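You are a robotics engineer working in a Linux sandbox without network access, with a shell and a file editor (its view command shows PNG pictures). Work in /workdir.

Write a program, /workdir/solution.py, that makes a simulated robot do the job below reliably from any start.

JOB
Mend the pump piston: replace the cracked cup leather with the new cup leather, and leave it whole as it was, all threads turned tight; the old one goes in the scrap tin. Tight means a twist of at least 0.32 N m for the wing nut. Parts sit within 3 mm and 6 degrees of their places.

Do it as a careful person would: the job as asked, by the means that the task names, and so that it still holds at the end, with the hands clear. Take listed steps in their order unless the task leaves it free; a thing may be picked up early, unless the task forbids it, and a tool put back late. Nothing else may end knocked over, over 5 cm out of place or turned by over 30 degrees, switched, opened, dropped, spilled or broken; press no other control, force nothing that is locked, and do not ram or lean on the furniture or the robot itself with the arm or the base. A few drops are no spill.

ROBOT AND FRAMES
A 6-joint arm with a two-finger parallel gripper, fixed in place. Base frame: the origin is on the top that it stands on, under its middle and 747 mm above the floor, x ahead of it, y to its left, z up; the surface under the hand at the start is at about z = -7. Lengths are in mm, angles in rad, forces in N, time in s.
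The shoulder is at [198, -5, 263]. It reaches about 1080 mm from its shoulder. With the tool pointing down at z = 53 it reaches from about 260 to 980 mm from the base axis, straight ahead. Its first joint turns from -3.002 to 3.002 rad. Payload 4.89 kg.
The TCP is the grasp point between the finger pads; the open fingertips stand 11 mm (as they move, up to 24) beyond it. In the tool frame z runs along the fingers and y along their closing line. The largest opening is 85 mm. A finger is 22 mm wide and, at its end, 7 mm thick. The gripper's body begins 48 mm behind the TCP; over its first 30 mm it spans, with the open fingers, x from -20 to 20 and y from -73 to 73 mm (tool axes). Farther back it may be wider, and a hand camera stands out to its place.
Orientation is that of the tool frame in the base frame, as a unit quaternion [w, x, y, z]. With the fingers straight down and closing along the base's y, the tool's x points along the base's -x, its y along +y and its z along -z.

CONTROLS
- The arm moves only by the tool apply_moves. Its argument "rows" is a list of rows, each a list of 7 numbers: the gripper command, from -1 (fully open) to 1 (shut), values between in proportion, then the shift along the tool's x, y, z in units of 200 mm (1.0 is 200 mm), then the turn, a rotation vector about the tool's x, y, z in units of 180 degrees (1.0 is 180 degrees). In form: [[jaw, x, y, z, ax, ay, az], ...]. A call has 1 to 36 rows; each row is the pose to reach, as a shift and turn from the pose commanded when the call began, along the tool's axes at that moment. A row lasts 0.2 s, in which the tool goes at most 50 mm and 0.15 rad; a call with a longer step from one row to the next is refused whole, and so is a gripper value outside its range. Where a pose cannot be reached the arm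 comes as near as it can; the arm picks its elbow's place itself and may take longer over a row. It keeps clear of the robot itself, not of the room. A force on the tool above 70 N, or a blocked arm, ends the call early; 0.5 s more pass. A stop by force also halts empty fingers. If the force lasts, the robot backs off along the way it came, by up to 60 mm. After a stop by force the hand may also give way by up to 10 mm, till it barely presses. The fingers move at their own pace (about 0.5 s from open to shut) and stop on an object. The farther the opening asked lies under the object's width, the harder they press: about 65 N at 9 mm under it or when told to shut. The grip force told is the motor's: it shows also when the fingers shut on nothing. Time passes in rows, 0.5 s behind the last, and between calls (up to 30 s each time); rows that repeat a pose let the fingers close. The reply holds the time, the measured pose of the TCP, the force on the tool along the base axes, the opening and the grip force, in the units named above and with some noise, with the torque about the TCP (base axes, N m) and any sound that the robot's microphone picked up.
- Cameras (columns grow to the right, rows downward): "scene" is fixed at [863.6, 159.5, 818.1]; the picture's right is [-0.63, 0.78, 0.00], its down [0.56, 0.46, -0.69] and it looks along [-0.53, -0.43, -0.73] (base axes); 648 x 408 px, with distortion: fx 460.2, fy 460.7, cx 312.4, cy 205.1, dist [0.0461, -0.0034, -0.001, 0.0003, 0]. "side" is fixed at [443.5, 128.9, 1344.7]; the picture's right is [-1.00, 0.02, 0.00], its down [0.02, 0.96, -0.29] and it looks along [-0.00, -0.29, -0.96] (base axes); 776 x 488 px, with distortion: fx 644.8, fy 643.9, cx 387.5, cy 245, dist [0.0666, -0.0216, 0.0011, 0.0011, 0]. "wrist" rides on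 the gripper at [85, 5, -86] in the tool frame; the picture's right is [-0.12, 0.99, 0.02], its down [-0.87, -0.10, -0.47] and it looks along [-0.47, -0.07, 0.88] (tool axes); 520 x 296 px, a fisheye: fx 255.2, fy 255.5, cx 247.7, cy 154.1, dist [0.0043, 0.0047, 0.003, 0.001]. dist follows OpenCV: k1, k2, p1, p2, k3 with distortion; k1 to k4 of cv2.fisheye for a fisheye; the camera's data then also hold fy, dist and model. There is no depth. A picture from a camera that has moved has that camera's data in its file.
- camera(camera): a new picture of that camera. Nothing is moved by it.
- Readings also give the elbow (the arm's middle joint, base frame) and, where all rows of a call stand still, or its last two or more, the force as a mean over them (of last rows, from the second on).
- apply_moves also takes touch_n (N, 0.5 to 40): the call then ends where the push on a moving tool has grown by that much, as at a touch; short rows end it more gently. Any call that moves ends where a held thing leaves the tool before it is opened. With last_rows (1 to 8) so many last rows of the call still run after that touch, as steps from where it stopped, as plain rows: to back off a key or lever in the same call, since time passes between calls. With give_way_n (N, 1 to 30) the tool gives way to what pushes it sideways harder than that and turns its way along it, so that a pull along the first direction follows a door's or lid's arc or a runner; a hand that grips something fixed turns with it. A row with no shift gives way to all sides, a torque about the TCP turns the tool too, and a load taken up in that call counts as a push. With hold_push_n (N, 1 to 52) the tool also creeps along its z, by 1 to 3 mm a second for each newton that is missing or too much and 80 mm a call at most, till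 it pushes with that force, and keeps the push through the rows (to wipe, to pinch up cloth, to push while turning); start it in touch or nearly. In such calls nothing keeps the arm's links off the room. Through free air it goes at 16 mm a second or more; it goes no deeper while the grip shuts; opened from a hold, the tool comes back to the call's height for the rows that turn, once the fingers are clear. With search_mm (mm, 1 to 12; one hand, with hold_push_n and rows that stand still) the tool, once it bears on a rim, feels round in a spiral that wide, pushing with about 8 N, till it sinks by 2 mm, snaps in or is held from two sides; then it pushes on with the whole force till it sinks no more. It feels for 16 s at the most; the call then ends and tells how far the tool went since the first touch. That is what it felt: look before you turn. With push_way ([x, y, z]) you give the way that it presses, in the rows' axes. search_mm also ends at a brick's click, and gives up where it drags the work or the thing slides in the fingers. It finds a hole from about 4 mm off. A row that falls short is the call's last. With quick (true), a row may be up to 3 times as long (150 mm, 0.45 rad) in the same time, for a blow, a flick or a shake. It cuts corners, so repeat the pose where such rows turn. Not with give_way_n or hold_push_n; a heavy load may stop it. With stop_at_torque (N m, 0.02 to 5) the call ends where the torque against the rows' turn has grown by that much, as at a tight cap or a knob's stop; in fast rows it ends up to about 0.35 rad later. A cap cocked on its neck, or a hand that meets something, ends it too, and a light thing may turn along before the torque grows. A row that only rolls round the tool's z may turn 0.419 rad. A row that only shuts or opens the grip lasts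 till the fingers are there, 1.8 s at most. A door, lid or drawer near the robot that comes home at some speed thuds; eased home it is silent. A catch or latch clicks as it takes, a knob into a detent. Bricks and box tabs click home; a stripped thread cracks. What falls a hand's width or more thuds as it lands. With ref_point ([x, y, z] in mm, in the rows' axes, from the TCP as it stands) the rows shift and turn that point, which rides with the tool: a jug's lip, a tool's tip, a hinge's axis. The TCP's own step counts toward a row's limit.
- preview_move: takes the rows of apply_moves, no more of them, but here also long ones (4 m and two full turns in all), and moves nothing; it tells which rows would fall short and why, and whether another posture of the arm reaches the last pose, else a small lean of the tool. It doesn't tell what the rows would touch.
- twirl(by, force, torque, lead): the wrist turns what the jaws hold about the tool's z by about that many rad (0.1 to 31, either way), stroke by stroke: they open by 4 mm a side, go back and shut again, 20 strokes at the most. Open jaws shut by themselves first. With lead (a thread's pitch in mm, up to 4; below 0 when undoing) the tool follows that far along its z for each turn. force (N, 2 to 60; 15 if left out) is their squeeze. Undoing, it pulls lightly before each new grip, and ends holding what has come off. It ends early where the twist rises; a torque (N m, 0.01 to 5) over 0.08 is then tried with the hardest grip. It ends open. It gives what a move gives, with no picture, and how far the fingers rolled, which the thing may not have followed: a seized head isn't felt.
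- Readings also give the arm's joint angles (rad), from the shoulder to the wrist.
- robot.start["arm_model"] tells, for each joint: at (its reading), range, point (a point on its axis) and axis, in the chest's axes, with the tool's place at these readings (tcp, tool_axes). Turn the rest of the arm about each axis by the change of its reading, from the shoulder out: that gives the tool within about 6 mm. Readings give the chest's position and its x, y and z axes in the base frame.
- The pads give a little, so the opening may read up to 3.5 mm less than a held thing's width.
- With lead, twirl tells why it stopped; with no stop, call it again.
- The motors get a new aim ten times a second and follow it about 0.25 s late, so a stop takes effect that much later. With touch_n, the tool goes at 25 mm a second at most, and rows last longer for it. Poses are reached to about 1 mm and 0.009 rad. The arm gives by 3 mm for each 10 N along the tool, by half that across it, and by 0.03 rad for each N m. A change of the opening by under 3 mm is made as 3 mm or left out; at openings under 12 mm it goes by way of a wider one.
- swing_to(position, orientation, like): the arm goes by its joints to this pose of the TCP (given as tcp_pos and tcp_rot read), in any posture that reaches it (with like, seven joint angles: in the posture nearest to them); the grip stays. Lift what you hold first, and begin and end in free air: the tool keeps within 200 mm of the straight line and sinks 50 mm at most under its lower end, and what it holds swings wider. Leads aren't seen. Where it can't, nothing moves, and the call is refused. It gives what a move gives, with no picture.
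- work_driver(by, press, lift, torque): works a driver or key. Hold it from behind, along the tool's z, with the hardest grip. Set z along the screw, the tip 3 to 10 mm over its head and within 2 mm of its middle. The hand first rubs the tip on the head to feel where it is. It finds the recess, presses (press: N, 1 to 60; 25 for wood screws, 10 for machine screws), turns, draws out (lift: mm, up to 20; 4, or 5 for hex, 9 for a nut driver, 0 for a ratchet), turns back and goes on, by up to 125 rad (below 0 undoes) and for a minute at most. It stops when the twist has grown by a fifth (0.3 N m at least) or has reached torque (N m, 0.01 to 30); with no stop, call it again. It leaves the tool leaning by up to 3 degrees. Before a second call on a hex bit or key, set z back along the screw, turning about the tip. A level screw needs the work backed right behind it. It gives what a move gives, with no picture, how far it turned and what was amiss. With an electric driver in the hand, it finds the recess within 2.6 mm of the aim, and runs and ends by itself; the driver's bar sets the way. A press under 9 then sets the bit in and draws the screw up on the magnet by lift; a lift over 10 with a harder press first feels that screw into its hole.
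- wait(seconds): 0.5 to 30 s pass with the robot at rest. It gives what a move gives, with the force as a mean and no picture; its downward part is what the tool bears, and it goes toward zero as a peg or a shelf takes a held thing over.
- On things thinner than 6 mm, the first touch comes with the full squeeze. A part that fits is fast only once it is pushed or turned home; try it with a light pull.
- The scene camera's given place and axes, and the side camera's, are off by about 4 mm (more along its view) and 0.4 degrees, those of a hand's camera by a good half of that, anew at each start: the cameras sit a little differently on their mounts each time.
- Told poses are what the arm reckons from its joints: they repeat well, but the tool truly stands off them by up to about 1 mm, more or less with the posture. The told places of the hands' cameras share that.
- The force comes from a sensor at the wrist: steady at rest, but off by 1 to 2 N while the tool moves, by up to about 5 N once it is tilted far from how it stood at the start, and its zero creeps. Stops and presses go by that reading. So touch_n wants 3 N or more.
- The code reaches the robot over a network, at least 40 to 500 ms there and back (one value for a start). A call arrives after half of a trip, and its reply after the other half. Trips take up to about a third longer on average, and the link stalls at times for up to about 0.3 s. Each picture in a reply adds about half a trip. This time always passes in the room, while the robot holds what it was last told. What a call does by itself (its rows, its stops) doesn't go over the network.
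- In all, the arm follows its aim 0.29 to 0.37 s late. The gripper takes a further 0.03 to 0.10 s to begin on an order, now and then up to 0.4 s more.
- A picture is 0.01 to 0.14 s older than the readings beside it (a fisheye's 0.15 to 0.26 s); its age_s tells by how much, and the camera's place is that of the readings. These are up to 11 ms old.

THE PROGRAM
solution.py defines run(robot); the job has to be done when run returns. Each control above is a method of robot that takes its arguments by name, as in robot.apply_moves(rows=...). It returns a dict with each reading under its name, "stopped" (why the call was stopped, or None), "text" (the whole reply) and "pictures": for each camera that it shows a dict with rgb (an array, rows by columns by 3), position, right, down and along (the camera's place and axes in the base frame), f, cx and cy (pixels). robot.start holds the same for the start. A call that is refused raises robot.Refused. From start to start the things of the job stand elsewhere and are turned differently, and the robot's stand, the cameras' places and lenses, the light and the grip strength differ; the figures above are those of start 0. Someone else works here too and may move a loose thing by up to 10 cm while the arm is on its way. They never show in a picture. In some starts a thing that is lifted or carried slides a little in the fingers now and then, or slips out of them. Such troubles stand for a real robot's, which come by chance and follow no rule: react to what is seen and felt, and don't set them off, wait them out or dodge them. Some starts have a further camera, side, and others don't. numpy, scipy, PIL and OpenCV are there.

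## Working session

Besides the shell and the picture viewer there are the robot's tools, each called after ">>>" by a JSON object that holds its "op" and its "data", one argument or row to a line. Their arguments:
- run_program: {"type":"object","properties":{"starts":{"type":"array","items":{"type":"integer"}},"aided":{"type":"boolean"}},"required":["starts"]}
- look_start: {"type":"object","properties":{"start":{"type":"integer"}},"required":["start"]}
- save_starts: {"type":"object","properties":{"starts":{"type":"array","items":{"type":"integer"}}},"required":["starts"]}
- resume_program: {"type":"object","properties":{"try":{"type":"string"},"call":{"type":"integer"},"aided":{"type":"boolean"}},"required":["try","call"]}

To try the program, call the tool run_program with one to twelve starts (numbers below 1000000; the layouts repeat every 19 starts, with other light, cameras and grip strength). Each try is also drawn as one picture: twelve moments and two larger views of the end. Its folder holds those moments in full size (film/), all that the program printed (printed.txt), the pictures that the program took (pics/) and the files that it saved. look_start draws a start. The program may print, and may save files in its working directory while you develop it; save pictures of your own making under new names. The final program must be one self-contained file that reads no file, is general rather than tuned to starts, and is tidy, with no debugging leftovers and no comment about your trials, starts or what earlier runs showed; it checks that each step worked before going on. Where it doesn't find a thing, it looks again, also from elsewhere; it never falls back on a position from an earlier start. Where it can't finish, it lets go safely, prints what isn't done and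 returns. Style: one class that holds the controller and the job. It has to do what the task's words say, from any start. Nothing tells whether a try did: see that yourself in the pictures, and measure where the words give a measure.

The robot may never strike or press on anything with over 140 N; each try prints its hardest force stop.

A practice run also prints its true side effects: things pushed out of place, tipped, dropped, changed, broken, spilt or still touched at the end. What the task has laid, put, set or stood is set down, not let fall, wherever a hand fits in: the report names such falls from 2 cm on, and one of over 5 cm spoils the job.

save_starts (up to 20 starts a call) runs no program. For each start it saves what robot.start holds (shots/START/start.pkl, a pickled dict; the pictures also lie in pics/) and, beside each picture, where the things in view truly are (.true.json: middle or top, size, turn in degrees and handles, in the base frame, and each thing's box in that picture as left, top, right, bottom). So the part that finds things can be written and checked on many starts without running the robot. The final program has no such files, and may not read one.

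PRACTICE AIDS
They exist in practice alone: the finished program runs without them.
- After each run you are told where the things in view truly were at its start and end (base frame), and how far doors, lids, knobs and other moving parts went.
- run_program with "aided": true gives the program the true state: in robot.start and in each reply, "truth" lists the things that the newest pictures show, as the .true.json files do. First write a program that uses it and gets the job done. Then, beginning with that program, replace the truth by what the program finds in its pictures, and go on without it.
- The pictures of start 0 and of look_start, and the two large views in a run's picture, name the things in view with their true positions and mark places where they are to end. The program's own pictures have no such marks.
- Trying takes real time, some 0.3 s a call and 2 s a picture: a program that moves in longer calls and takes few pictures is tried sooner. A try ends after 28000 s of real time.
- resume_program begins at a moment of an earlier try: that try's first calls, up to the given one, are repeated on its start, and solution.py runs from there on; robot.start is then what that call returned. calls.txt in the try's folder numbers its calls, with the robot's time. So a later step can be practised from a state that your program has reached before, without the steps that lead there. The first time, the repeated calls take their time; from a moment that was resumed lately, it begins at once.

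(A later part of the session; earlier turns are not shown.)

```bash
cd /workdir && cat dev/job.py
```

```text
class PistonJob:
    """The arm's controller and the job.  A step that does not work raises RuntimeError and is tried afresh."""

    def __init__(self, robot):
        self.robot = robot
        self.reading = robot.start
        self.told = self.tool()  # the pose that the robot counts its rows from
        self.aim = stop_at(*self.told.p, heading(self.told.R[:, 1]) - np.pi / 2)
        self.width = 85.
        self.mount = np.zeros(6)  # how far the hand's camera sits off its given place and axes
        self.jig = self.tin = self.held = self.room = self.colours = None
        self.survey = []  # pictures of the whole bench, from over the jig
        self.stack = ['old leather', 'spreader', 'valve cage', NUT]  # what is on the rod, from the plate up
        self.lying = {}  # where the loose parts were last seen
        self.fallen = set()  # the parts that may lie on another face
        self.blocked = []  # places of the bench that proved unfit to put a part on
        self.shunned = []  # stops at which a step went wrong

    # ------------------------------------------------------------ moving

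    def tool(self):
        w, x, y, z = self.reading['tcp_rot']
        return pose(self.reading['tcp_pos'], Rotation.from_quat([x, y, z, w]).as_matrix())

    def push(self):
        """The upward force on the tool."""
        return self.reading.get('mean force', self.reading['force'])[2]

    def twist(self):
        return self.reading['wrist_torque'][2]

    def go(self, *stops, width=None, rest=0, pace=BRISK, **limits):
        """Moves through the stops, or sets the opening where one is a plain number.  Tells whether a limit ended it."""
        self.width = self.width if width is None else width
        here, path = self.aim, []
        for stop in stops:
            if np.isscalar(stop):
                self.width = stop
                path.append((here, stop))
                continue
            stop = within_reach(stop)
            shift, turn = np.linalg.norm((stop - here)[:3]), np.linalg.norm((stop - here)[3:])
            rolls = shift < .4 * turn and not np.any([stop[4:], here[4:]])
            count = max(1, int(np.ceil(max(shift / pace, turn / (.395 if rolls else .135)))))
            first = 0 if rolls and not path else 1
            path += [(row, self.width) for row in np.linspace(here, stop, count + 1)[first:]]
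            here = stop
        path += [(here, self.width)] * rest
        while path:
            count = next((i for i, (row, _) in enumerate(path[:36]) if abs(row[3] - self.aim[3]) > np.pi + 1e-6), 36)
            if self.send(path[:count], limits):
                return True
            path = path[count:]
        return False

    def send(self, path, limits):
        rows = []
        for stop, width in path:
            step = relative(self.told, tool_pose(stop))
            turn = Rotation.from_matrix(step.R).as_rotvec()
            if np.linalg.norm(turn) > 3 and turn[2] * (stop[3] - self.aim[3]) > 0:
                turn = -turn
            rows.append([float(v) for v in (np.clip(1 - width / 42.5, -1, 1), *step.p / 200, *turn / np.pi)])
        self.reading = self.robot.apply_moves(rows=rows, **limits)
        why, tool = self.reading['stopped'], self.tool()
        short = not why and np.linalg.norm(tool.p - path[-1][0][:3]) > 6 + GIVE * np.linalg.norm(self.reading['force'])
        if not why and not short:
            self.aim = path[-1][0]
            self.told = tool_pose(self.aim)
            return False
        ends = [self.aim] + [stop for stop, _ in path]
        line = np.vstack([np.linspace(a, b, 200) for a, b in zip(ends, ends[1:])])
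        turned = (line[:, 3] + np.pi / 2 - heading(tool.R[:, 1]) + np.pi) % (2 * np.pi) - np.pi
        nearest = np.argmin(np.linalg.norm(line[:, :3] - tool.p, axis=1) + 50 * abs(turned))
        self.aim, self.told = line[nearest], tool_pose(line[nearest])
        if "row's line" not in (why or ''):
            self.aim[:3], self.told = tool.p, tool
        if short or 'asked' not in why:
            self.aim[3] -= turned[nearest]
            self.aim[4:] = np.round([20 * np.arctan2(tool.R[2, 0], -tool.R[2, 2]), -20 * tool.R[2, 1]]) / 20
            raise RuntimeError(why or 'the arm fell short')
        return True

    def feel_down(self, goal, over, under, force):
        """Comes down, at a creep from so far over a stop to so far under it; tells whether it touched something."""
        return self.go(*[moved(goal, up) for up in np.r_[over:-under:-CREEP, -under]], touch_n=force)

    def wrist_zero(self, point):
        """The hand's yaw over a point at which the wrist's last joint is in the middle of its range."""
        turned = (bearing(point) - bearing(self.aim) + np.pi) % (2 * np.pi) - np.pi
        return self.aim[3] + self.reading['joint angles'][-1] + turned

    def clearance(self, points):
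        """How far points lie before the leaflets, the robot's stand and the bench's edge; beyond them it is below 0."""
        cells = (np.atleast_2d(points)[:, :2] - self.room.cells[0, 0, :2]) / self.room.step
        columns, rows = np.clip(cells.round().astype(int), 0, len(self.room.cells) - 1).T
        return self.room.clearance[rows, columns]

    def crowding(self, stop):
        """Grows as the hand and wrist at a stop come near other things or the ends of the arm's reach."""
        hand = place(tool_pose(stop), HAND)
        points = np.vstack([hand, wrist_underside(stop)])
        heights, gaps = points[:, 2] - self.jig.p[2], self.clearance(points)
        gaps = np.where(heights < 300, np.minimum(gaps, 2 * gaps) + LEAFLET_SLOPE * heights, np.inf)
        things = [(self.jig, 35, ROD_TOP + 10), (self.tin, 75, 10)] + [(at, 15, 15) for at in self.lying.values()]
        for thing, radius, height in things:
            if np.linalg.norm(stop[:2] - thing.p[:2]) > 30:
                apart = np.linalg.norm((points - thing.p)[:, :2], axis=1)
                gaps = np.minimum(gaps, 1.5 * np.maximum(apart - radius, heights - height))
        gaps = np.r_[gaps, 2 * (np.linalg.norm(hand[:, :2], axis=1) - 215)]
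        wrist = np.linalg.norm(place(tool_pose(stop), -330 * UP)[:2])
        beyond = max(345 - wrist, wrist - 890, 20 * np.linalg.norm(within_reach(stop) - stop))
        return (np.clip(45 - gaps, 0, 90) ** 2).sum() + 3 * beyond ** 2

    def yaws(self, point, base, every, limit=ROLL_LIMIT):
        """The yaws that lie whole steps from a base and within the wrist's range over a point."""
        zero = self.wrist_zero(point)
        yaws = base + every * (np.arange(-12, 13) + round((zero - base) / every))
        return yaws[abs(yaws - zero) <= limit]

    def awkwardness(self, stop):
        """Grows with a stop's crowding, its likeness to one where a step went wrong, and the turn that it takes."""
        gaps = [relative(tool_pose(moved(stop, other[2] - stop[2])), tool_pose(other)) for other in self.shunned]
        likeness = sum(np.exp(-(gap.p @ gap.p) / 900 - 12 * (2 - abs(gap.R[1, 1]) - gap.R[2, 2])) for gap in gaps)
        return (self.crowding(stop) + 1500 * likeness
                + 10 * abs(stop[3] - self.aim[3]) + 5 * (stop[3] - self.wrist_zero(stop)) ** 2)

    def best_stop(self, point, base=None, every=np.pi / 6, lean=0.):
        """The stop just over a point of the bench whose yaw keeps the hand and its camera clearest."""
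        yaws = self.yaws(point, self.aim[3] if base is None else base, every, ROLL_LIMIT if lean < .6 else 1.6)
        return min((stop_at(*point[:2], self.jig.p[2] + 30, yaw, lean) for yaw in yaws), key=self.awkwardness)

    def best_yaw(self, point, *steps, lean=0.):
        return self.best_stop(point, *steps, lean=lean)[3]

    def travel(self, goal, width=None):
        """Goes up, across and down to a stop, just over whatever stands near the way; a part is carried slowly."""
        length = np.linalg.norm((goal - self.aim)[:2])
        way = np.linspace(self.aim, goal, 2 + int(length / 28))
        if length > 25 or np.linalg.norm((goal - self.aim)[3:]) > .4:
            way = np.array([within_reach(upright(stop)) for stop in way])
            from_rod, room = np.linalg.norm(way[:, :2] - self.jig.p[:2], axis=1), self.clearance(way)
            lower = np.clip(1.25 * np.minimum(from_rod - 75, room), 0, 125)
            z = np.maximum(way[:, 2], np.where(room > 0, self.level(ROD_TOP) + 55 - lower, 330.))
            way[:, 2] = np.minimum(np.maximum.accumulate(z), np.maximum.accumulate(z[::-1])[::-1])
        else:
            way[:, 2] = way[:, 2].max()
        first, last = moved(self.aim, way[0, 2] - self.aim[2]), moved(goal, way[-1, 2] - goal[2])
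        self.go(first, *way, last, goal, width=width, rest=1, pace=GENTLE if self.held else BRISK)

    def rise(self, height):
        """Goes straight up to a height, if it is lower, and sets the hand upright."""
        lifted = moved(self.aim, max(0., height - self.aim[2]))
        self.go(lifted, upright(lifted), rest=1)

    def level(self, height):
        """The z of a height of the jig's model."""
        return self.jig.p[2] + self.jig.s * height

    def over_rod(self, z, yaw=None):
        return stop_at(*self.jig.p[:2], z, self.aim[3] if yaw is None else yaw)

    # ------------------------------------------------------------ looking

    def look(self):
        picture = self.robot.camera(camera='wrist')['pictures']['wrist']
        view = hand_view(picture, self.tool(), self.reading['gripper_width'], self.mount)
        view.stop = self.aim
        return view

    def look_round(self, count, step):
        """Pictures from where the hand is, with a roll of the wrist between them."""
        zero, span = self.wrist_zero(self.aim), step * (count - 1)
        way = 1 if self.aim[3] < zero else -1
        first = zero + way * np.clip(way * (self.aim[3] - zero), -ROLL_LIMIT, ROLL_LIMIT - span)
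        views = []
        for yaw in first + way * step * np.arange(count):
            if abs(yaw - self.aim[3]) > .01:
                self.go(moved(self.aim, turn=yaw - self.aim[3]), rest=1)
            views.append(self.see_held() if self.held else self.look())
        return views

    def look_down_on(self, point, z):
        self.travel(stop_at(*point[:2], z, self.best_yaw(point)), width=None if self.held else 85.)
        return self.look_round(4, np.pi / 2)

    def jig_in(self, views, guess, radius):
        """The whole piston on its jig, fitted to pictures from on high."""
        shape = jig_shape(self.stack)
        poses = [pose([*guess.p[:2], -5.], rot(turn * UP) @ guess.R, .97) for turn in (-.16, -.08, 0, .08, .16)]
        start = scan(views, shape, poses, radius, 3., 1)[0]
        return fit(views, shape, start, [3, 3, 6, 0, 0, .1, .03], mount_slack=[2, 2, 0, .005, .005, 0])

    def find_jig(self):
        """Goes over the likeliest places in the fixed cameras' pictures, then along the bench, till the jig shows."""
        groups = [[make_view(picture)] for picture in self.robot.start['pictures'].values()]
        places = [guess.p for guess in green_plates(groups, 6 * UP, 900, 6., 2)]
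        places += [rot((heading(places[0]) + a) * UP) @ [520., 0, 0] for a in (0, -.6, .6, -1.2, 1.2)]
        self.rise(400.)
        for spot in places:
            for _ in range(2):
                arc = np.linspace([np.hypot(*self.aim[:2]), heading(self.aim), self.aim[3]],
                                  [np.hypot(*spot[:2]), heading(spot), self.wrist_zero(spot) - 2.7], 5)[1:]
                self.go(*[stop_at(r * np.cos(a), r * np.sin(a), 400., yaw) for r, a, yaw in arc], rest=1)
                self.survey = self.look_round(4, np.pi / 2)
                guess = green_plates([self.survey], np.array([*spot[:2], 6.]), 350, 4., 1)[0]
                jig = self.jig_in(self.survey, guess, 18)
                log('jig', guess.score, jig)
                if jig.score < .35:
                    break
                if np.linalg.norm((jig.p - spot)[:2]) < 60:
                    self.jig = jig
                    return
                spot = jig.p
        raise RuntimeError('the jig was not found')

    def measure_jig(self):
        """Finds the rod from close by and, as it is seen from all sides, how the camera sits on the hand."""
        def refit(names, start, mount):
            views = [remount(view, mount) for view in self.survey + close]
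            start = scan(views[-4:], jig_shape(names), [start], 6, 1., 1)[0]
            at = fit(views, jig_shape(names), start, [3, 3, 4, 0, 0, .1, .02], mount_slack=[3, 3, 0, .005, .005, 0],
                     reaches=(4, 3, 2, 2, 1.5, 1.5))
            at.mount += mount
            return at

        self.go(self.over_rod(400.), self.over_rod(self.level(ROD_TOP) + 55, self.aim[3] + .7), rest=1)
        close = self.look_round(4, np.pi / 2)
        jig = max((refit(self.stack[:-1], self.jig, np.r_[shift, 0, 0, 0]) for shift in grid(3.5, 3.5)),
                  key=lambda at: at.score)
        nut = relative(jig, self.nut_in([remount(view, jig.mount) for view in close], jig))
        jig = refit(self.stack if abs(nut.R[0, 0]) > .995 else self.stack[:-1], jig, jig.mount)
        score = match([remount(view, jig.mount) for view in close], jig_shape(self.stack[:-1]), jig)[0]
        log('measured', jig, jig.mount, score)
        if score < .33:
            raise RuntimeError('the jig is not where it was seen')
        self.jig = jig
        self.shift_mount(jig.mount)

    def shift_mount(self, change):
        self.mount = self.mount + change
        self.survey = [remount(view, change) for view in self.survey]

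    def nut_in(self, views, jig):
        """The wing nut's pose on the rod."""
        shape = part_shape(NUT)
        lifts = np.outer(np.arange(-2., 14), UP)
        poses = []
        for yaw in np.arange(0, np.pi, np.pi / 36):
            at = pose(place(jig, PARTS[NUT].seat * UP), rot(yaw * UP), jig.s)
            scores = match(views, shape, at, lifts, 1.)
            poses.append((scores.max(), pose(at.p + lifts[scores.argmax()], at.R, at.s)))
        start = max(poses, key=lambda item: item[0])[1]
        return fit(views, shape, start, [.5, .5, 1, 0, 0, .1, 0], reaches=(2, 1.5, 1.5))

    def coolness(self, top):
        """0 where the top view has the bench's colour, 1 where it is grey."""
        return np.clip((self.colours.wood - top.warmth) / max(self.colours.wood - self.colours.grey, .15), 0, 1)

    def tin_in(self, views, centre, radius):
        top = top_view(views, np.array([*centre[:2], self.jig.p[2] + 22]), radius + 100, 4.)
        cool = self.coolness(top)
        allowed = (distance(top, self.jig.p) > 100) & (distance(top, centre) < radius)
        return best_patches(top, patch_scores(top, cool, 1 - cool, 143, 123) * allowed, 1)[0]

    def map_bench(self):
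        """Takes the bench's colour, the tin's place and the clearance from tall things out of the survey."""
        top = top_view(self.survey, self.jig.p + 10 * UP, 520, 5.)
        around = top.seen & (abs(distance(top, self.jig.p) - 160) < 60)
< truncated lines 272-609 >
...4 - foot)), touch_n=11):
            raise RuntimeError(f'the {self.held.name} binds on the rod')
        self.check_grip()
        self.stack.remove(self.held.name)

    def lifts_alone(self):
        """Lifts the held spreader or leather most of the way, and looks whether the part under it has stayed."""
        self.go(moved(self.aim, 55 * self.jig.s), touch_n=11)
        views = [self.see_held()]
        bare, clad = (evidence(views, jig_shape(names)[2:], self.jig) for names in ([], ['old leather']))
        log('stays', self.held.name[:3], bare, clad)
        return clad > max(bare, 0.) if self.held.name == 'spreader' else bare > 10

    def shear(self, height):
        """Cants the hand and squeezes with one finger over a height of the stack and one under it, to part it there."""
        low = self.over_rod(self.level(height) + reach_of_tips(50.)) + stop_at(*4 * self.told.R[:, 1], cant=.2)
        high = self.over_rod(low[2] + 25)
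        self.travel(high, width=74.)
        self.go(moved(low, 12), low, pace=8, rest=1)
        self.go(self.span('spreader') - 5, low, low, 74., high, pace=8)

    def over_rod_end(self, yaw):
        """Brings the held part over the rod and looks at both; gives the stop that sets its foot on the rod's end."""
        for _ in range(3):
            self.travel(self.carrying(place(self.jig, ROD_TOP * UP) + 14 * UP, yaw))
            jig = self.track_jig([self.see_held()], self.stack)
            shift = np.linalg.norm(jig.p - self.jig.p)
            log('over rod', jig.score, jig.p - self.jig.p)
            if jig.score < .3:
                break
            if shift < 1.5:
                return self.carrying(place(self.jig, ROD_TOP * UP), yaw)
            self.jig = jig
        raise RuntimeError('the jig is not where it was')

    def put_on(self):
        """Feels the held part's hole on to the rod, slides it down to its seat and lets go."""
        name, yaw = self.held.name, self.best_yaw(self.jig.p)
        for radius in (0., 0., .9, 1.8):
            aimed = self.over_rod_end(yaw)
            self.go(moved(aimed, 12), pace=6)
            for angle in np.linspace(0, 2 * np.pi, 1 + int(6 * radius), endpoint=False):
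                goal = aimed + radius * stop_at(np.cos(yaw + angle), np.sin(yaw + angle), 0)
                seat = moved(goal, self.level(PARTS[name].seat) - self.level(ROD_TOP))
                self.go(moved(self.aim, goal[2] + 4 - self.aim[2]), moved(goal, 4), pace=6, rest=1)
                self.feel_down(goal, 3, 8, 4)
                for force in (6, 9, 12):
                    if seat[2] + 4 < self.aim[2] < goal[2] - 3.5:
                        self.feel_down(seat, 4, 6, force)
                log('slid', name, radius, angle, self.aim[2] - goal[2], self.aim[2] - seat[2])
                if self.aim[2] < seat[2] + 4:
                    self.release()
                    return
        raise RuntimeError(f'the {name} does not go on to the rod')

    # ------------------------------------------------------------ the wing nut

    def see_nut(self):
        nut = self.see_jig(NUT)
        if NUT not in self.stack:
            raise RuntimeError('the wing nut is not on the rod')
        return nut

    def nut_yaw(self, axis, highest):
        """The greatest yaw, up to so far from the middle of the wrist's range, that lays the tool's x along an axis."""
        top = self.wrist_zero(self.jig.p) + highest
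        return top - (top - heading(axis)) % np.pi

    def bear_on_nut(self, nut, highest):
        """Sets the fingertips on the nut's hub, shuts them on its wings and holds the jig down through them.

        Where the hub is felt also tells how high the camera sits on the hand.  Gives the twist read in free air and
        the push asked of the arm.
        """
        hub = nut.p[2] + HUB_TOP * self.jig.s
        goal = self.over_rod(hub + reach_of_tips(13.), self.nut_yaw(nut.R[:, 0], highest))
        self.travel(moved(goal, 25), width=13.)
        zero = self.twist()
        touched = self.feel_down(goal, 13, 14, 4)
        self.go(rest=2)
        error = self.tool().p[2] - goal[2]
        log('felt', touched, error)
        if not touched or abs(error) > 11:
            raise RuntimeError("the wing nut's hub was not felt where it was seen")
        self.jig.p[2] += error
        self.shift_mount(np.array([0, 0, -error, 0, 0, 0]))
        self.go(0., rest=2)
        if not 3.5 < self.reading['gripper_width'] < 9:
            raise RuntimeError('the wings are not between the fingers')
        self.go(pressed(self.aim, .75 * HOLD_DOWN), pace=4, rest=3)
        more = np.clip(HOLD_DOWN - self.push(), 0., .4 * HOLD_DOWN)
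        self.go(pressed(self.aim, more), pace=3, rest=2)
        return Bag(zero=zero, push=.75 * HOLD_DOWN + more)

    def turn_nut(self, hold, turn):
        """Turns the nut by a small step; gives the twist against it."""
        self.go(screwed(self.aim, turn / 2), screwed(self.aim, turn))
        return np.sign(turn) * (hold.zero - self.twist())

    def leave_nut(self, hold):
        eased = pressed(self.aim, -hold.push)
        self.go(eased, eased, eased, 14., pace=4)
        self.rise(self.level(ROD_TOP) + 55)

    def loosen(self, _):
        """Turns the nut back, with the jig held down, till it runs freely."""
        hold, twists = self.bear_on_nut(self.see_nut(), 1.), []
        while len(twists) < 3 or max(twists[-3:]) > .14 and len(twists) < 20 and not stalls(twists):
            twists.append(self.turn_nut(hold, .08))
        log('loose', twists)
        self.leave_nut(hold)
        if twists[-1] > .25:
            raise RuntimeError('the wing nut does not come loose')

    def regrip(self, stop, turn):
        """Lets go of the wings' ends at a stop and takes them again after a turn."""
        self.go(stop, self.span(NUT) + 12, moved(stop, turn=turn), moved(stop, turn=turn), self.width)
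        self.check_grip()

    def nut_holds(self):
        """Pulls lightly at the held nut, and tells whether its thread keeps it on the rod."""
        start = self.aim
        self.go(moved(start, 2.5), rest=3)
        pull = self.held.zero - self.push()
        log('pull', pull, start[2])
        if pull > 2.8:
            self.go(start)
        return pull > 2.8

    def unscrew(self, nut):
        """Turns the loose nut off by the ends of its wings."""
        self.grip_on_rod(NUT, nut, self.nut_yaw(nut.R[:, 1], .5))
        end = self.wrist_zero(self.jig.p) + ROLL_LIMIT - .1
        for _ in range(26):
            if self.go(screwed(self.aim, end - self.aim[3]), stop_at_torque=.3):
                raise RuntimeError('the wing nut binds')
            if compose(self.tool(), self.held.at).p[2] > self.level(ROD_TOP) - 5 and not self.nut_holds():
                self.clear_rod()
                return
            self.regrip(self.aim, -np.pi)
        raise RuntimeError('the wing nut does not come off')

    def start_nut(self):
        """Sets the held nut on the rod's end, turns it till its thread has taken and lets go."""
        first = self.wrist_zero(self.jig.p) + ROLL_LIMIT - .1
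        for _ in range(5):
            goal = self.over_rod_end(first)
            self.go(moved(goal, 12), moved(goal, 4), pace=6, rest=3)
            self.held.zero = self.push()
            self.feel_down(goal, 3, 8, 3)
            log('nut touch', self.aim[2] - goal[2])
            foot = place(self.jig, ROD_TOP * UP) + (self.aim[2] - goal[2] - 1.5) * UP
            turns = np.linspace(0, -2 * ROLL_LIMIT + .2, 42)
            if self.go(*[self.carrying(foot + a * PITCH / (2 * np.pi) * UP, first + a) for a in turns],
                       stop_at_torque=.25):
                self.go(*[self.carrying(foot, yaw) for yaw in np.linspace(self.aim[3], first, 42)])
                continue
            self.go(moved(self.aim, 1.5))
            if self.nut_holds():
                self.release()
                return
        raise RuntimeError("the wing nut's thread does not take")

    def run_down(self, nut, way):
        """Turns the nut this far down the rod under a light push; tells whether it ran freely."""
        self.grip_on_rod(NUT, nut, self.nut_yaw(nut.R[:, 1], ROLL_LIMIT))
        end, left = self.wrist_zero(self.jig.p) - .5, 2 * np.pi * way / PITCH
        while True:
            here, turn = self.aim, min(left, max(self.aim[3] - end, 0.))
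            strokes = [screwed(pressed(here, 14), -a) for a in np.linspace(0, turn, 2 + int(turn / .2))]
            bound = self.go(*strokes, stop_at_torque=.15)
            left -= turn
            if bound or left < .1:
                break
            self.regrip(screwed(here, -turn), np.pi)
        if not bound:
            self.go(screwed(here, -turn))
        self.release()
        return not bound

    def wrench(self, nut):
        """Turns the nut on with the jig held down; tells whether it went from running lightly to tight in this grip.

        A seated nut can stick when it is taken anew, and then feels tighter than it is.  So the grip is changed only
        while the nut runs freely, and one that resists from the first is backed off.
        """
        hold, twists = self.bear_on_nut(nut, ROLL_LIMIT), [0.]
        end = self.wrist_zero(self.jig.p) - ROLL_LIMIT
        while min(twists[-2:]) < TWIST and not stalls(twists):
            free = max(twists[-2:]) < .11
            if self.aim[3] < end + 1.5 * free:
                break
            twists.append(self.turn_nut(hold, -.14 if free and len(twists) > 3 else -.06))
        self.leave_nut(hold)
        log('tight', twists[1:4], len(twists), twists[-12:])
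        tight = min(twists[-2:]) >= TIGHT
        if tight and sum(twist < TIGHT for twist in twists[1:]) < 4:
            self.loosen(NUT)
            return False
        if stalls(twists) and not tight:
            raise RuntimeError('the jig turns with the wing nut')
        return tight

    def tighten(self, _):
        """Runs the nut down on to the cage and turns it tight; one that binds high up is started afresh."""
        free, tight = True, False
        for _ in range(12):
            nut = self.see_nut()
            gap = nut.p[2] - self.level(PARTS[NUT].seat)
            log('gap', gap)
            if gap < 2.5 and tight:
                return
            if gap < 2.5:
                tight = self.wrench(nut)
            elif free:
                free = self.run_down(nut, gap - 1.)
            else:
                self.unscrew(nut)
                self.start_nut()
                free = True
        raise RuntimeError('the wing nut does not come tight')

    # ------------------------------------------------------------ the job

    def take_off(self, name):
        """Takes the top part off the rod, or up from where it fell, and puts it aside or in the tin."""
        seen = self.see_jig(name)
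        if name not in self.stack:
            self.pick_up(name)
        elif name == NUT:
            self.unscrew(seen)
        else:
            seat = pose(place(self.jig, PARTS[name].seat * UP), self.jig.R, self.jig.s)
            self.grip_on_rod(name, seat, self.best_yaw(self.jig.p))
            if name in JOINTS and not self.lifts_alone():
                self.let_go()
                self.shear(JOINTS[name])
                raise RuntimeError(f'the {name} clings to the part under it')
            self.clear_rod()
        if name == 'old leather':
            self.scrap()
        else:
            self.park()

    def scrap(self):
        """Sets the held leather down in the middle of the tin, and checks that the tin is round it."""
        name = self.held.name
        self.see_tin()
        if not self.set_down(np.array([*self.tin.p[:2], self.jig.p[2] + 6]), self.tin_yaw(), extra=8.):
            raise RuntimeError('the leather met something over the tin')
        self.see_tin()
        if np.linalg.norm((self.tin.p - self.lying[name].p)[:2]) > 40:
            raise RuntimeError('the leather is not in the tin')

    def refit(self, name):
        """Fetches a part and puts it on the rod, unless it is there."""
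        if name not in self.stack:
            self.pick_up(name)
            if name == NUT:
                self.start_nut()
            else:
                self.put_on()
            self.see_jig(name)
        if name not in self.stack:
            raise RuntimeError(f'the {name} is not on the rod')

    def let_go(self):
        """Empties the hand safely, lifts it clear and makes sure of where the arm aims."""
        self.go(rest=2)
        if self.held and self.gripping():
            foot = compose(self.tool(), self.held.at).p
            if np.linalg.norm((foot - self.jig.p)[:2]) < 5 and foot[2] < self.level(ROD_TOP) - 2:
                self.go(moved(self.aim, -80), pace=CREEP, touch_n=5)
                self.release()
            else:
                self.park()
        else:
            if self.held:
                self.fallen.add(self.held.name)
                self.lying[self.held.name] = pose([*self.aim[:2], self.jig.p[2]])
            self.held = None
            self.go(min(85., max(self.width, self.reading['gripper_width'] + 8)))
        self.rise(ROD_TOP + 55)
        if np.linalg.norm(self.tool().p - self.told.p) > 2:
            self.told = self.tool()

    def attempt(self, step, name):
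        """Does a step, afresh after each trouble; gives the last trouble, or None once the step has worked."""
        trouble = None
        for _ in range(8):
            try:
                if trouble:
                    self.let_go()
                    if name:
                        self.see_jig(name)
                step(name)
                return None
            except (RuntimeError, self.robot.Refused) as error:
                trouble = str(error) or 'a call was refused'
                self.shunned.append(self.aim)
                log('TROUBLE', trouble, name)
        return trouble

    def run(self, first=0):
        steps = [('find the things', self.take_stock, None), ('loosen the wing nut', self.loosen, NUT)]
        steps += [(f'take the {name} off', self.take_off, name) for name in (NUT, 'valve cage', 'spreader')]
        steps += [('put the old leather in the scrap tin', self.take_off, 'old leather')]
        steps += [(f'put the {name} on', self.refit, name) for name in ('new leather', 'spreader', 'valve cage', NUT)]
        steps += [('tighten the wing nut', self.tighten, NUT)]
        steps = steps[first:]
        while steps:
            log('STEP', 11 - len(steps), steps[0][0])
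            trouble = self.attempt(*steps[0][1:])
            if trouble:
                print(f'Stopped: {trouble}. Not done: ' + '; '.join(step[0] for step in steps) + '.')
                break
            steps.pop(0)
        self.attempt(self.stand_clear, None)

    def stand_clear(self, _):
        self.let_go()
        self.rise(320.)


def run(robot):
    PistonJob(robot).run()
```

```bash
cd /workdir && sed -n 270,612p dev/job.py
```

```text
        top = top_view(self.survey, self.jig.p + 10 * UP, 520, 5.)
        around = top.seen & (abs(distance(top, self.jig.p) - 160) < 60)
        x, y, _ = np.moveaxis(abs((top.cells - self.jig.p) @ self.jig.R), -1, 0)
        wood, grey = np.median(top.warmth[around]), np.median(top.warmth[(abs(x - 58) < 8) & (y < 40)]) + .1
        self.colours = Bag(wood=wood, grey=grey, worn=wood - .14)
        self.tin = self.tin_in(self.survey, self.jig.p, 430)
        log('tin', self.tin)
        low = (distance(top, self.jig.p) < 100) | (distance(top, self.tin.p) < 105)
        light = top.light * (top.light < np.log(225))
        paper = np.median(top.warmth[light >= np.percentile(light, 95)])
        tall = np.uint8((top.warmth < np.clip(paper + .07, .4 * wood + .6 * grey, wood - .08)) & top.seen & ~low)
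        _, labels, sizes, _ = cv2.connectedComponentsWithStats(cv2.morphologyEx(tall, cv2.MORPH_OPEN, disk(3)))
        free = cv2.morphologyEx(np.uint8((labels == 0) | (sizes[labels, 4] < 500)), cv2.MORPH_OPEN, disk(33))
        labels = cv2.connectedComponents(free)[1]
        bench = np.uint8(labels == labels[len(labels) // 2, len(labels) // 2])
        before, beyond = (cv2.distanceTransform(side, cv2.DIST_L2, 5) for side in (bench, 1 - bench))
        top.clearance = (before - beyond) * top.step
        self.room = top

    def take_stock(self, _):
        self.find_jig()
        self.measure_jig()
        self.map_bench()
        places = self.likely_places('new leather', self.survey, *small_things(self.survey, self.jig.p + 15 * UP, 460))
        self.lying['new leather'] = pose(places[0])

    def track_jig(self, views, names):
        """The jig's pose with these parts on its rod, looked for farther off if it has left its place."""
        shape, slack = jig_shape(names), [3, 3, 0, 0, 0, .1, 0]
        turns = [pose(self.jig.p, rot(a * UP) @ self.jig.R, self.jig.s) for a in np.arange(-16, 16) * np.pi / 32]
        jig = fit(views, shape, scan(views, shape, turns[14:19], 8, 1.5, 1)[0], slack, reaches=(3, 2, 1.5, 1.5))
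        if match(views, shape[:1], jig)[0] < .35:
            rough = scan(views, shape[:1], turns, 130, 6., 3)
            jig = max([jig] + [fit(views, shape, at, slack) for at in scan(views, shape, rough, 8, 1.5, 3)],
                      key=lambda at: at.score)
        return jig

    def see_jig(self, name):
        """Looks at the jig from two sides with the hand empty, and notes whether a part is the top one on the rod."""
        below = [other for other in self.stack if other != name]
        for height in (55, 55, 200, 55):
            self.travel(self.over_rod(self.level(ROD_TOP) + height, self.best_yaw(self.jig.p)), width=85.)
            views = self.look_round(2, np.pi)
            jig = self.track_jig(views, below)
            if name == NUT:
                part = self.nut_in(views, jig)
                there = part.score > .33
            else:
                part = self.track_jig(views, below + [name])
                there = evidence(views, jig_shape(below + [name]), part) > evidence(views, jig_shape(below), jig)
                jig = part if there else jig
            log('see jig', name, there, jig, part.score, evidence(views, jig_shape(below + [name]), jig), evidence(views, jig_shape(below), jig), jig.p - self.jig.p)
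            if jig.score > .3:
                settled = np.linalg.norm(jig.p - self.jig.p) < 10 and height < 100
                self.jig, self.stack = jig, below + [name] * bool(there)
                if self.stack == ['old leather']:
                    self.colours.worn = warmth_at(views, place(jig, (PARTS['old leather'].seat + 6) * UP))
                if settled:
                    return part
        raise RuntimeError('the jig is not to be seen')

    def part_in(self, views, name, centre, radius, tumbled=False):
        """The best fit of a part that lies near a point of the bench."""
        shape, askew = part_shape(name), PARTS[name].soft or tumbled
        poses = [at for z in ((0, 5, 10) if askew else (0,))
                 for at in rest_poses(name, np.array([*centre[:2], self.jig.p[2] + z]), self.jig.s, tumbled)]
        rough = scan(views, shape, scan(views, shape, poses, radius, 2.5, 8), 3, 1., 5)
        slack = [3, 3, 3, .1, .1, .1, 0] if askew else [3, 3, 1, 0, 0, .2, 0]
        fits = [fit(views, shape, at, slack) for at in rough]
        return max(fits, key=lambda at: at.score + firmness(views, shape, at))

    def likely_places(self, name, views, top, merit):
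        """Those peaks of a map of the bench where a part may lie, the likeliest first."""
        merit = merit * (self.clearance(top.cells.reshape(-1, 3)).reshape(merit.shape) > -10)
        merit *= (abs(distance(top, np.zeros(2)) - 600) < 340) & (abs(bearing(top.cells.T).T) < SWING_LIMIT + .4)
        merit *= distance(top, self.jig.p) > 35
        found = []
        for index in peaks(top, merit, 22, 35):
            if merit[index] > .15 * merit.max():
                spot = np.array([*top.cells[index][:2], self.jig.p[2]])
                poses = [at for z in (0, 9) for at in rest_poses(name, spot + z * UP, self.jig.s, name in self.fallen)
                         if not .01 < tilt(at) < 1]
                found += scan(views, part_shape(name), poses, 25, 2.5, 1)
        spots = [middle(name, at) for at in sorted(found, key=lambda at: -at.score)]
        spots = [spot for i, spot in enumerate(spots) if all(np.linalg.norm(spot - other) > 40 for other in spots[:i])]
        taken = [at.p for other, at in self.lying.items() if other != name]
        return sorted(spots, key=lambda spot: any(np.linalg.norm((spot - other)[:2]) < 25 for other in taken))

    def see_part(self, name, spot, tumbled=False):
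        """Looks at a place from close by; gives the part's pose, or None if it is not there."""
        part = PARTS[name]
        rivals = [other for other in ('new leather', 'spreader', 'valve cage') if PARTS[other].radius != part.radius]
        for _ in range(3):
            crowded = (np.linalg.norm((spot - self.jig.p)[:2]) < 160 or self.clearance(spot)[0] < 60
                       or abs(bearing(spot)) > SWING_LIMIT)
            height = self.level(ROD_TOP) + 45 if crowded else self.jig.p[2] + 95
            self.travel(stop_at(*spot[:2], height, self.best_yaw(spot)), width=85.)
            views = self.look_round(2, .75 * np.pi)
            at = self.part_in(views, name, spot, 30, tumbled)
            shift, spot = np.linalg.norm((middle(name, at) - spot)[:2]), middle(name, at)
            worn = warmth_at(views, spot) < self.colours.worn + .12
            log('see part', name, at, firmness(views, part_shape(name), at), worn, [self.part_in(views, other, spot, 20).score for other in rivals])
            if (firmness(views, part_shape(name), at) < .3 or part.soft and worn != (name == 'old leather')
                    or any(self.part_in(views, other, spot, 20).score > at.score for other in rivals)):
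                break
            if shift < 20:
                return at
        return None

    def sightings(self, name):
        """Looks where a part was last seen, then where the bench has changed, then at any small thing."""
        if name in self.lying:
            yield self.see_part(name, middle(name, self.lying[name]), name in self.fallen)
        views, centre = [], self.jig.p + 12 * UP
        for old in self.survey:
            self.travel(old.stop, width=85.)
            views.append(self.look())
        for spot in self.likely_places(name, views, *changes(self.survey, views, centre, 500))[:8]:
            yield self.see_part(name, spot, name in self.fallen)
        for spot in self.likely_places(name, views, *small_things(views, centre, 480))[:3]:
            yield self.see_part(name, spot)

    def find_part(self, name):
        for at in self.sightings(name):
            if at:
                self.lying[name] = at
                return at
        raise RuntimeError(f'the {name} was not found')

    def see_tin(self):
        """Looks at the tin from right over it, and over the whole bench if it is not where it was."""
        for _ in range(5):
            self.travel(stop_at(*self.tin.p[:2], 300., self.tin_yaw()))
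            tin = self.tin_in([self.see_held() if self.held else self.look()], self.tin.p, 130)
            log('tin', tin)
            settled = tin.score > .5 and np.linalg.norm((tin.p - self.tin.p)[:2]) < 20
            self.tin = tin if tin.score > .5 else self.tin_in(self.look_down_on(self.jig.p, 400), self.jig.p, 430)
            if settled:
                return
        raise RuntimeError('the scrap tin was not found')

    def tin_yaw(self):
        return self.best_yaw(self.tin.p, heading(self.tin.R[:, 1]), np.pi)

    def free_place(self):
        """A bare patch of the bench near the jig, with room for the hand."""
        top = self.room
        from_jig = distance(top, self.jig.p)
        around = top.seen & (abs(from_jig - 180) < 80) & (top.clearance > 20)
        odd = np.sqrt(sum(((cv2.medianBlur(np.float32(v), 5) - np.median(v[around])) / spread) ** 2
                          for v, spread in ((top.red, .05), (top.yellow, .08), (top.light, .25))))
        odd = cv2.dilate(np.where(top.seen, np.minimum(odd, 3), 1.5), disk(25))
        cost = (100 * np.clip(odd - .7, 0, None) + .5 * from_jig + 5 * np.clip(175 - from_jig, 0, None)
                + np.clip(230 - top.clearance, 0, None) ** 2 / 200
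                + 3 * np.clip(abs(distance(top, np.zeros(2)) - 570) - 200, 0, None)
                + 5000 * np.clip(abs(bearing(top.cells.T).T) + .1 - SWING_LIMIT, 0, None))
        for point, gap in [(self.tin.p, 150)] + [(p, 95) for p in self.blocked + [at.p for at in self.lying.values()]]:
            cost += 10 * np.clip(gap - distance(top, point), 0, None)
        spots = [(cost[index], np.array([*top.cells[index][:2], self.jig.p[2]])) for index in peaks(top, -cost, 8, 40)]
        return min(spots, key=lambda item: 10 * item[0] + self.crowding(self.best_stop(item[1])))[1]

    # ------------------------------------------------------------ holding

    def span(self, name):
        return 2 * PARTS[name].radius * self.jig.s

    def grips(self, name, at):
        """The ways to take a part as it lies, each with its stop and the effort of standing the part up after it."""
        part, tip = PARTS[name], reach_of_tips(self.span(name) - 2)
        floor = part_points(name, at)[:, 2].min() + 1.5

        def round_about(point, yaw):
            for lean in np.arange(LEANS[0], .8, .25):
                x, y, z = point - (tip - 10) * tool_pose(stop_at(0, 0, 0, yaw, lean)).R[:, 2]
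                yield stop_at(x, y, max(z, floor + tip * np.cos(lean) + 11 * abs(np.sin(lean))), yaw, lean)

        if name == NUT:
            yaws = self.yaws(at.p, heading(at.R[:, 0]) + np.pi / 2, np.pi)
        elif np.sin(tilt(at)) > .09:
            yaws = self.yaws(at.p, heading(at.R[:, 2]), np.pi)
        else:
            yaws = self.yaws(at.p, self.aim[3], np.pi / 6)
        if tilt(at) < .09:
            at = pose(at.p, rot(heading(at.R[:, 0]) * UP), at.s)
        for yaw in yaws:
            tipped = np.arctan2(at.R[:, 2] @ [np.cos(yaw), np.sin(yaw), 0], at.R[2, 2])
            tipped -= 2 * np.pi * (tipped > 2.8)
            if abs(tipped) < -LEANS[0]:
                stop = stop_at(*(at.p + (part.tips + tip) * at.R[:, 2]), yaw, tipped * (abs(tipped) > .03))
                yield Bag(at=at, stop=stop, effort=0.)
            for stop in round_about(place(at, part.waist * UP), yaw):
                turn = stop[4] - tipped
                if abs(turn) > .2:
                    yield Bag(at=at, stop=stop, effort=2.5 + .5 * abs(turn) + 6 * abs(turn - np.clip(turn, *LEANS)))
        if name in TUBES and abs(at.R[2, 2]) < .3:
            for yaw in self.yaws(at.p, heading(at.R[:, 2]) + np.pi / 2, np.pi):
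                yield from (Bag(at=at, stop=stop, effort=4.3) for stop in round_about(middle(name, at) + 6 * UP, yaw))

    def best_grip(self, name, at):
        ways = list(self.grips(name, at))
        if PARTS[name].either_way:
            ways += self.grips(name, turned_over(name, at))
        way = min(ways, key=lambda way: self.awkwardness(way.stop) + 1000 * way.effort)
        if self.crowding(way.stop) > 25000:
            raise RuntimeError(f'there is no room for the hand at the {name}')
        return way

    def grip(self, name, at, goal):
        """Comes down round a part along the fingers' line and closes on it, across its axis or on its end faces.

        The fingertips advance as they shut, so over the bench they first feel how much room there is under them.
        """
        axes = tool_pose(goal).R
        span = PARTS[name].height * self.jig.s if abs(axes[:, 1] @ at.R[:, 2]) > .7 else self.span(name)
        rear = ((goal[:3] - part_points(name, at)) @ axes[:, 2]).max() + reach_of_tips(span)
        ahead, on_rod = stop_at(*axes[:, 2]), name in self.stack
        advance = 0. if on_rod else reach_of_tips(span - 6) - reach_of_tips(span + 18) + .8
        self.travel(goal - (rear + 4) * ahead, width=span + 18)
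        touched = self.go(goal + advance * ahead, pace=2 * CREEP, touch_n=8 if on_rod else 5, rest=2)
        short = advance + (goal[:3] - self.tool().p) @ ahead[:3] if touched else 0.
        log('short', name, short)
        if short > (3 if on_rod else 6.5):
            raise RuntimeError(f'the fingers met something over the {name}')
        self.go(*[goal - short * ahead] * 3, span - PARTS[name].squeeze, rest=2)
        local = relative(self.tool(), at)
        local.p[1] -= middle(name, local)[1]
        if PARTS[name].soft:
            local.p[1], local.R = 0., rot([0, np.arctan2(local.R[0, 2], local.R[2, 2]), 0])
            local.s = self.jig.s * np.array([1, self.reading['gripper_width'] / span, 1])
        self.held = Bag(name=name, at=local, taken=local, span=span)
        self.lying.pop(name, None)
        log('closed', name, local)
        self.check_grip()

    def grip_on_rod(self, name, at, yaw):
        self.travel(self.over_rod(self.aim[2], yaw))
        self.go(rest=2)
        zero = self.push()
        self.grip(name, at, self.over_rod(at.p[2] + PARTS[name].tips + reach_of_tips(self.span(name) - 2), yaw))
        self.held.zero = zero

    def gripping(self):
        part = PARTS[self.held.name]
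        if self.reading['finger_force'] <= 3:
            self.go(rest=3)
        under = self.held.span - self.reading['gripper_width']
        return -4 < under < part.squeeze - 1.2 and self.reading['finger_force'] > 3

    def check_grip(self):
        if not self.gripping():
            raise RuntimeError(f'the {self.held.name} is not in the fingers')

    def see_held(self):
        """Measures how the part sits in the fingers; gives the picture with the part masked out."""
        self.check_grip()
        view, tool, shape = self.look(), self.tool(), part_shape(self.held.name)
        taken = compose(tool, self.held.taken)
        slack = [1.5, .3, 1, .01, .03, .03 * (self.held.name == NUT), 0]
        at = fit([view], shape, compose(tool, self.held.at), slack, tool.R, reaches=(3, 2, 1.5, 1.5))
        sunk = [pose(taken.p - 8 * UP, rot(a * tool.R[:, 1]) @ taken.R, taken.s) for a in np.linspace(-.6, .6, 13)]
        for guess in scan([view], shape, sunk, 11, 1., 2, tool.R[:, [0, 2, 1]]):
            slid = fit([view], shape, guess, slack, tool.R, reaches=(3, 2, 1.5, 1.5))
            if slid.score > max(at.score + .08, .4) and slid.p[2] < taken.p[2] + 2.5:
                log('SLID', at.score, slid.score)
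                at = slid
        log('held', self.held.name, relative(tool, at), at.score, relative(tool, at).p - self.held.at.p)
        self.held.at = relative(tool, at)
        mask_hull(view, part_points(self.held.name, at))
        return view

    def righting(self):
        """The lean of the hand that sets the held part upright, or as nearly so as the hand can lean."""
        axis = self.held.at.R[:, 2]
        lean = (np.arctan2(axis[0], -axis[2]) + 2) % (2 * np.pi) - 2
        return np.clip(lean, *LEANS) if abs(lean) > .03 and abs(axis[1]) < .7 else 0.

    def carrying(self, foot, yaw):
        """The stop at which the held part, set upright, has its foot at a point."""
        name = self.held.name
        stop = stop_at(0, 0, 0, yaw, self.righting())
        at = compose(tool_pose(stop), self.held.at)
        stop[:3] = foot - [*at.p[:2], part_points(name, at)[:, 2].min()]
        return stop

    def release(self, extra=14.):
        at = compose(self.tool(), self.held.at)
        self.go(self.held.span + extra, rest=1)
        self.held = None
        return at

    def set_down(self, spot, yaw, doubt=3.5, extra=14.):
        """Lowers the held part till it stands, and lets go unless that is higher over the spot than is in doubt."""
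        name = self.held.name
        self.travel(self.carrying(spot + 45 * UP, yaw))
        self.see_held()
        goal = self.carrying(spot, yaw)
        room = place(tool_pose(goal), HAND)[:, 2].min() - spot[2] - 4
        doubt += 8 * abs(goal[4])
        self.go(moved(goal, 35), pace=6)
        touched = self.feel_down(goal, doubt + 2.5, room, 4)
        log('set down', name, touched, self.aim[2] - goal[2], room, goal[4])
        if self.aim[2] - goal[2] > doubt if touched else room > 10:
            self.rise(goal[2] + 50)
            return False
        self.lying[name] = self.release(extra)
        self.rise(spot[2] + 90)
        return True

    def park(self):
        """Stands the held part on a free place; if that takes another grip, it is laid to be taken from either side."""
        for doubt in (3.5, 7., 12., 18.):
            spot, lean = self.free_place(), self.righting()
            steps = () if lean > LEANS[0] else (self.wrist_zero(spot) + np.pi / 4, np.pi / 2)
            self.blocked.append(spot)
            if self.set_down(spot, self.best_yaw(spot, *steps, lean=lean), doubt):
                self.blocked.pop()
                return
        raise RuntimeError(f'there is no free place for the {self.held.name}')

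    def pick_up(self, name):
        """Takes a part up from the bench; one that has fallen over or lies awkwardly is stood on a free place first."""
        for _ in range(5):
            way = self.best_grip(name, self.find_part(name))
            log('grip', name, way.stop, way.effort, self.crowding(way.stop))
            self.grip(name, way.at, way.stop)
            self.go(self.aim - 45 * stop_at(*self.told.R[:, 2]), pace=GENTLE)
            self.check_grip()
            if not way.effort:
                return
            self.fallen.add(name)
            self.blocked.append(way.at.p)
            self.park()
        raise RuntimeError(f'the {name} could not be stood up')

    # ------------------------------------------------------------ the rod

    def clear_rod(self):
        """Draws the held part up off the rod."""
        foot = compose(self.tool(), self.held.at).p[2]
        if self.go(moved(self.aim, max(0., self.level(ROD_TOP) + 14 - foot)), touch_n=11):
            raise RuntimeError(f'the {self.held.name} binds on the rod')
        self.check_grip()
        self.stack.remove(self.held.name)
```

```bash
cd /workdir && cat runs/085_start1046/printed.txt; tail -70 runs/085_start1046/calls.txt | cut -c1-220; ls runs/085_start1046; cat dev/mk.sh dev/res.py dev/tr.sh dev/ev.sh
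```

```text
Stopped: the arm fell short. Not done: put the new leather on; put the spreader on; put the valve cage on; put the wing nut on; tighten the wing nut.
163 383.6 s apply_moves
164 385.0 s apply_moves
165 386.2 s apply_moves
166 387.4 s apply_moves
167 388.5 s apply_moves
168 389.9 s apply_moves
169 391.1 s apply_moves
170 392.2 s apply_moves
171 393.4 s apply_moves
172 394.8 s apply_moves
173 395.9 s apply_moves
174 397.1 s apply_moves
175 398.2 s apply_moves
176 399.6 s apply_moves
177 400.7 s apply_moves
178 401.9 s apply_moves
179 403.1 s apply_moves
180 404.4 s apply_moves
181 405.6 s apply_moves
182 406.7 s apply_moves
183 407.9 s apply_moves
184 409.3 s apply_moves
185 410.5 s apply_moves
186 411.7 s apply_moves
187 412.9 s apply_moves
188 414.0 s apply_moves
189 415.6 s apply_moves
190 416.8 s apply_moves
191 418.1 s apply_moves
192 419.3 s apply_moves
193 420.4 s apply_moves
194 421.6 s apply_moves
195 422.8 s apply_moves
196 424.3 s apply_moves
197 425.5 s apply_moves
198 426.9 s apply_moves
199 428.0 s apply_moves
200 429.1 s apply_moves
201 430.3 s apply_moves
202 431.5 s apply_moves
203 433.0 s apply_moves
204 434.2 s apply_moves
205 435.6 s apply_moves
206 436.7 s apply_moves
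207 437.9 s apply_moves
208 439.1 s apply_moves
209 440.3 s apply_moves
210 441.8 s apply_moves
211 443.0 s apply_moves
212 444.3 s apply_moves
213 445.6 s apply_moves
214 446.8 s apply_moves
215 447.9 s apply_moves
216 449.1 s apply_moves
217 450.7 s apply_moves
218 451.8 s apply_moves
219 453.2 s apply_moves
220 454.4 s apply_moves
221 455.5 s apply_moves
222 456.7 s apply_moves
223 457.8 s apply_moves
224 459.4 s apply_moves
225 460.5 s apply_moves
226 461.9 s apply_moves
227 463.0 s apply_moves
228 464.2 s apply_moves
229 465.4 s apply_moves
230 466.6 s apply_moves
231 468.1 s apply_moves
232 469.3 s apply_moves
calls.txt
film
film.png
pics
printed.txt
solution.py
cd /workdir; cat dev/vis.py dev/job.py dev/wrap.py $@ > solution.py; python3 -c "import solution"
def _load(job, run):
    import glob, re
    p = np.array(job.reading['tcp_pos'])
    st = pickle.load(open('/workdir/runs/%s.pkl' % run, 'rb'))
    for v in st['survey']:
        v.rgb = v.rgb.astype(np.float32); v.clear = v.clear.astype(np.float32)
    return st
def _pick(job, runs):
    sts = [_load(job, r) for r in runs]
    st = min(sts, key=lambda s: np.linalg.norm(s['jig'].p[:2] - np.array(job.reading['tcp_pos'][:2])))
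    for k, v in st.items():
        if k not in ('aim', 'told', 'width'): setattr(job, k, v)
def _row(job, tag=''):
    n, j, c = _S.truth['wing nut'], _S.truth['piston jig'], _S.truth['valve cage']
    r = job.reading
    print(tag, 'y%.1f z%.1f F%.0f T%.2f w%.1f g%.0f | nut %s jig %s cage %s' % (np.degrees(heading(job.tool().R[:, 1])) - 90, r['tcp_pos'][2], job.push(), job.twist(), r['gripper_width'], r['finger_force'], n['yaw'], j['yaw'], c['yaw']))
# usage: tr.sh run from to [all]
awk -v a=$2 -v b=$3 -v all=$4 '{n=$1; sub("#","",n); if (n+0>=a && n+0<=b && (all!="" || $0 ~ /^#/)) print}' /workdir/runs/*$1/trace.txt | sed -e 's/; the commanded pose is now[a-z ]*//' -e 's/stopped in row \([0-9]*\): the force on the tool changed by/touch\1/' -e 's/ s0\.9[0-9]*//' -e 's/ s1\.0[0-9]*//' | cut -c1-${W:-150}
# usage: ev.sh runprefix [pattern]
for d in /workdir/runs/$1*; do echo "== $(basename $d)"; grep -E "^#[0-9]+ (${2:-TROUBLE|SLID|stays|tight|DROP})|Traceback|Error|^cpu" $d/trace.txt | sed -e 's/ s0\.9[0-9]*//g' -e 's/ s1\.0[0-9]*//g' -e 's/stopped in row [0-9]*: //' | cut -c1-${W:-130}; cat $d/printed.txt | grep -i stopped; done
```

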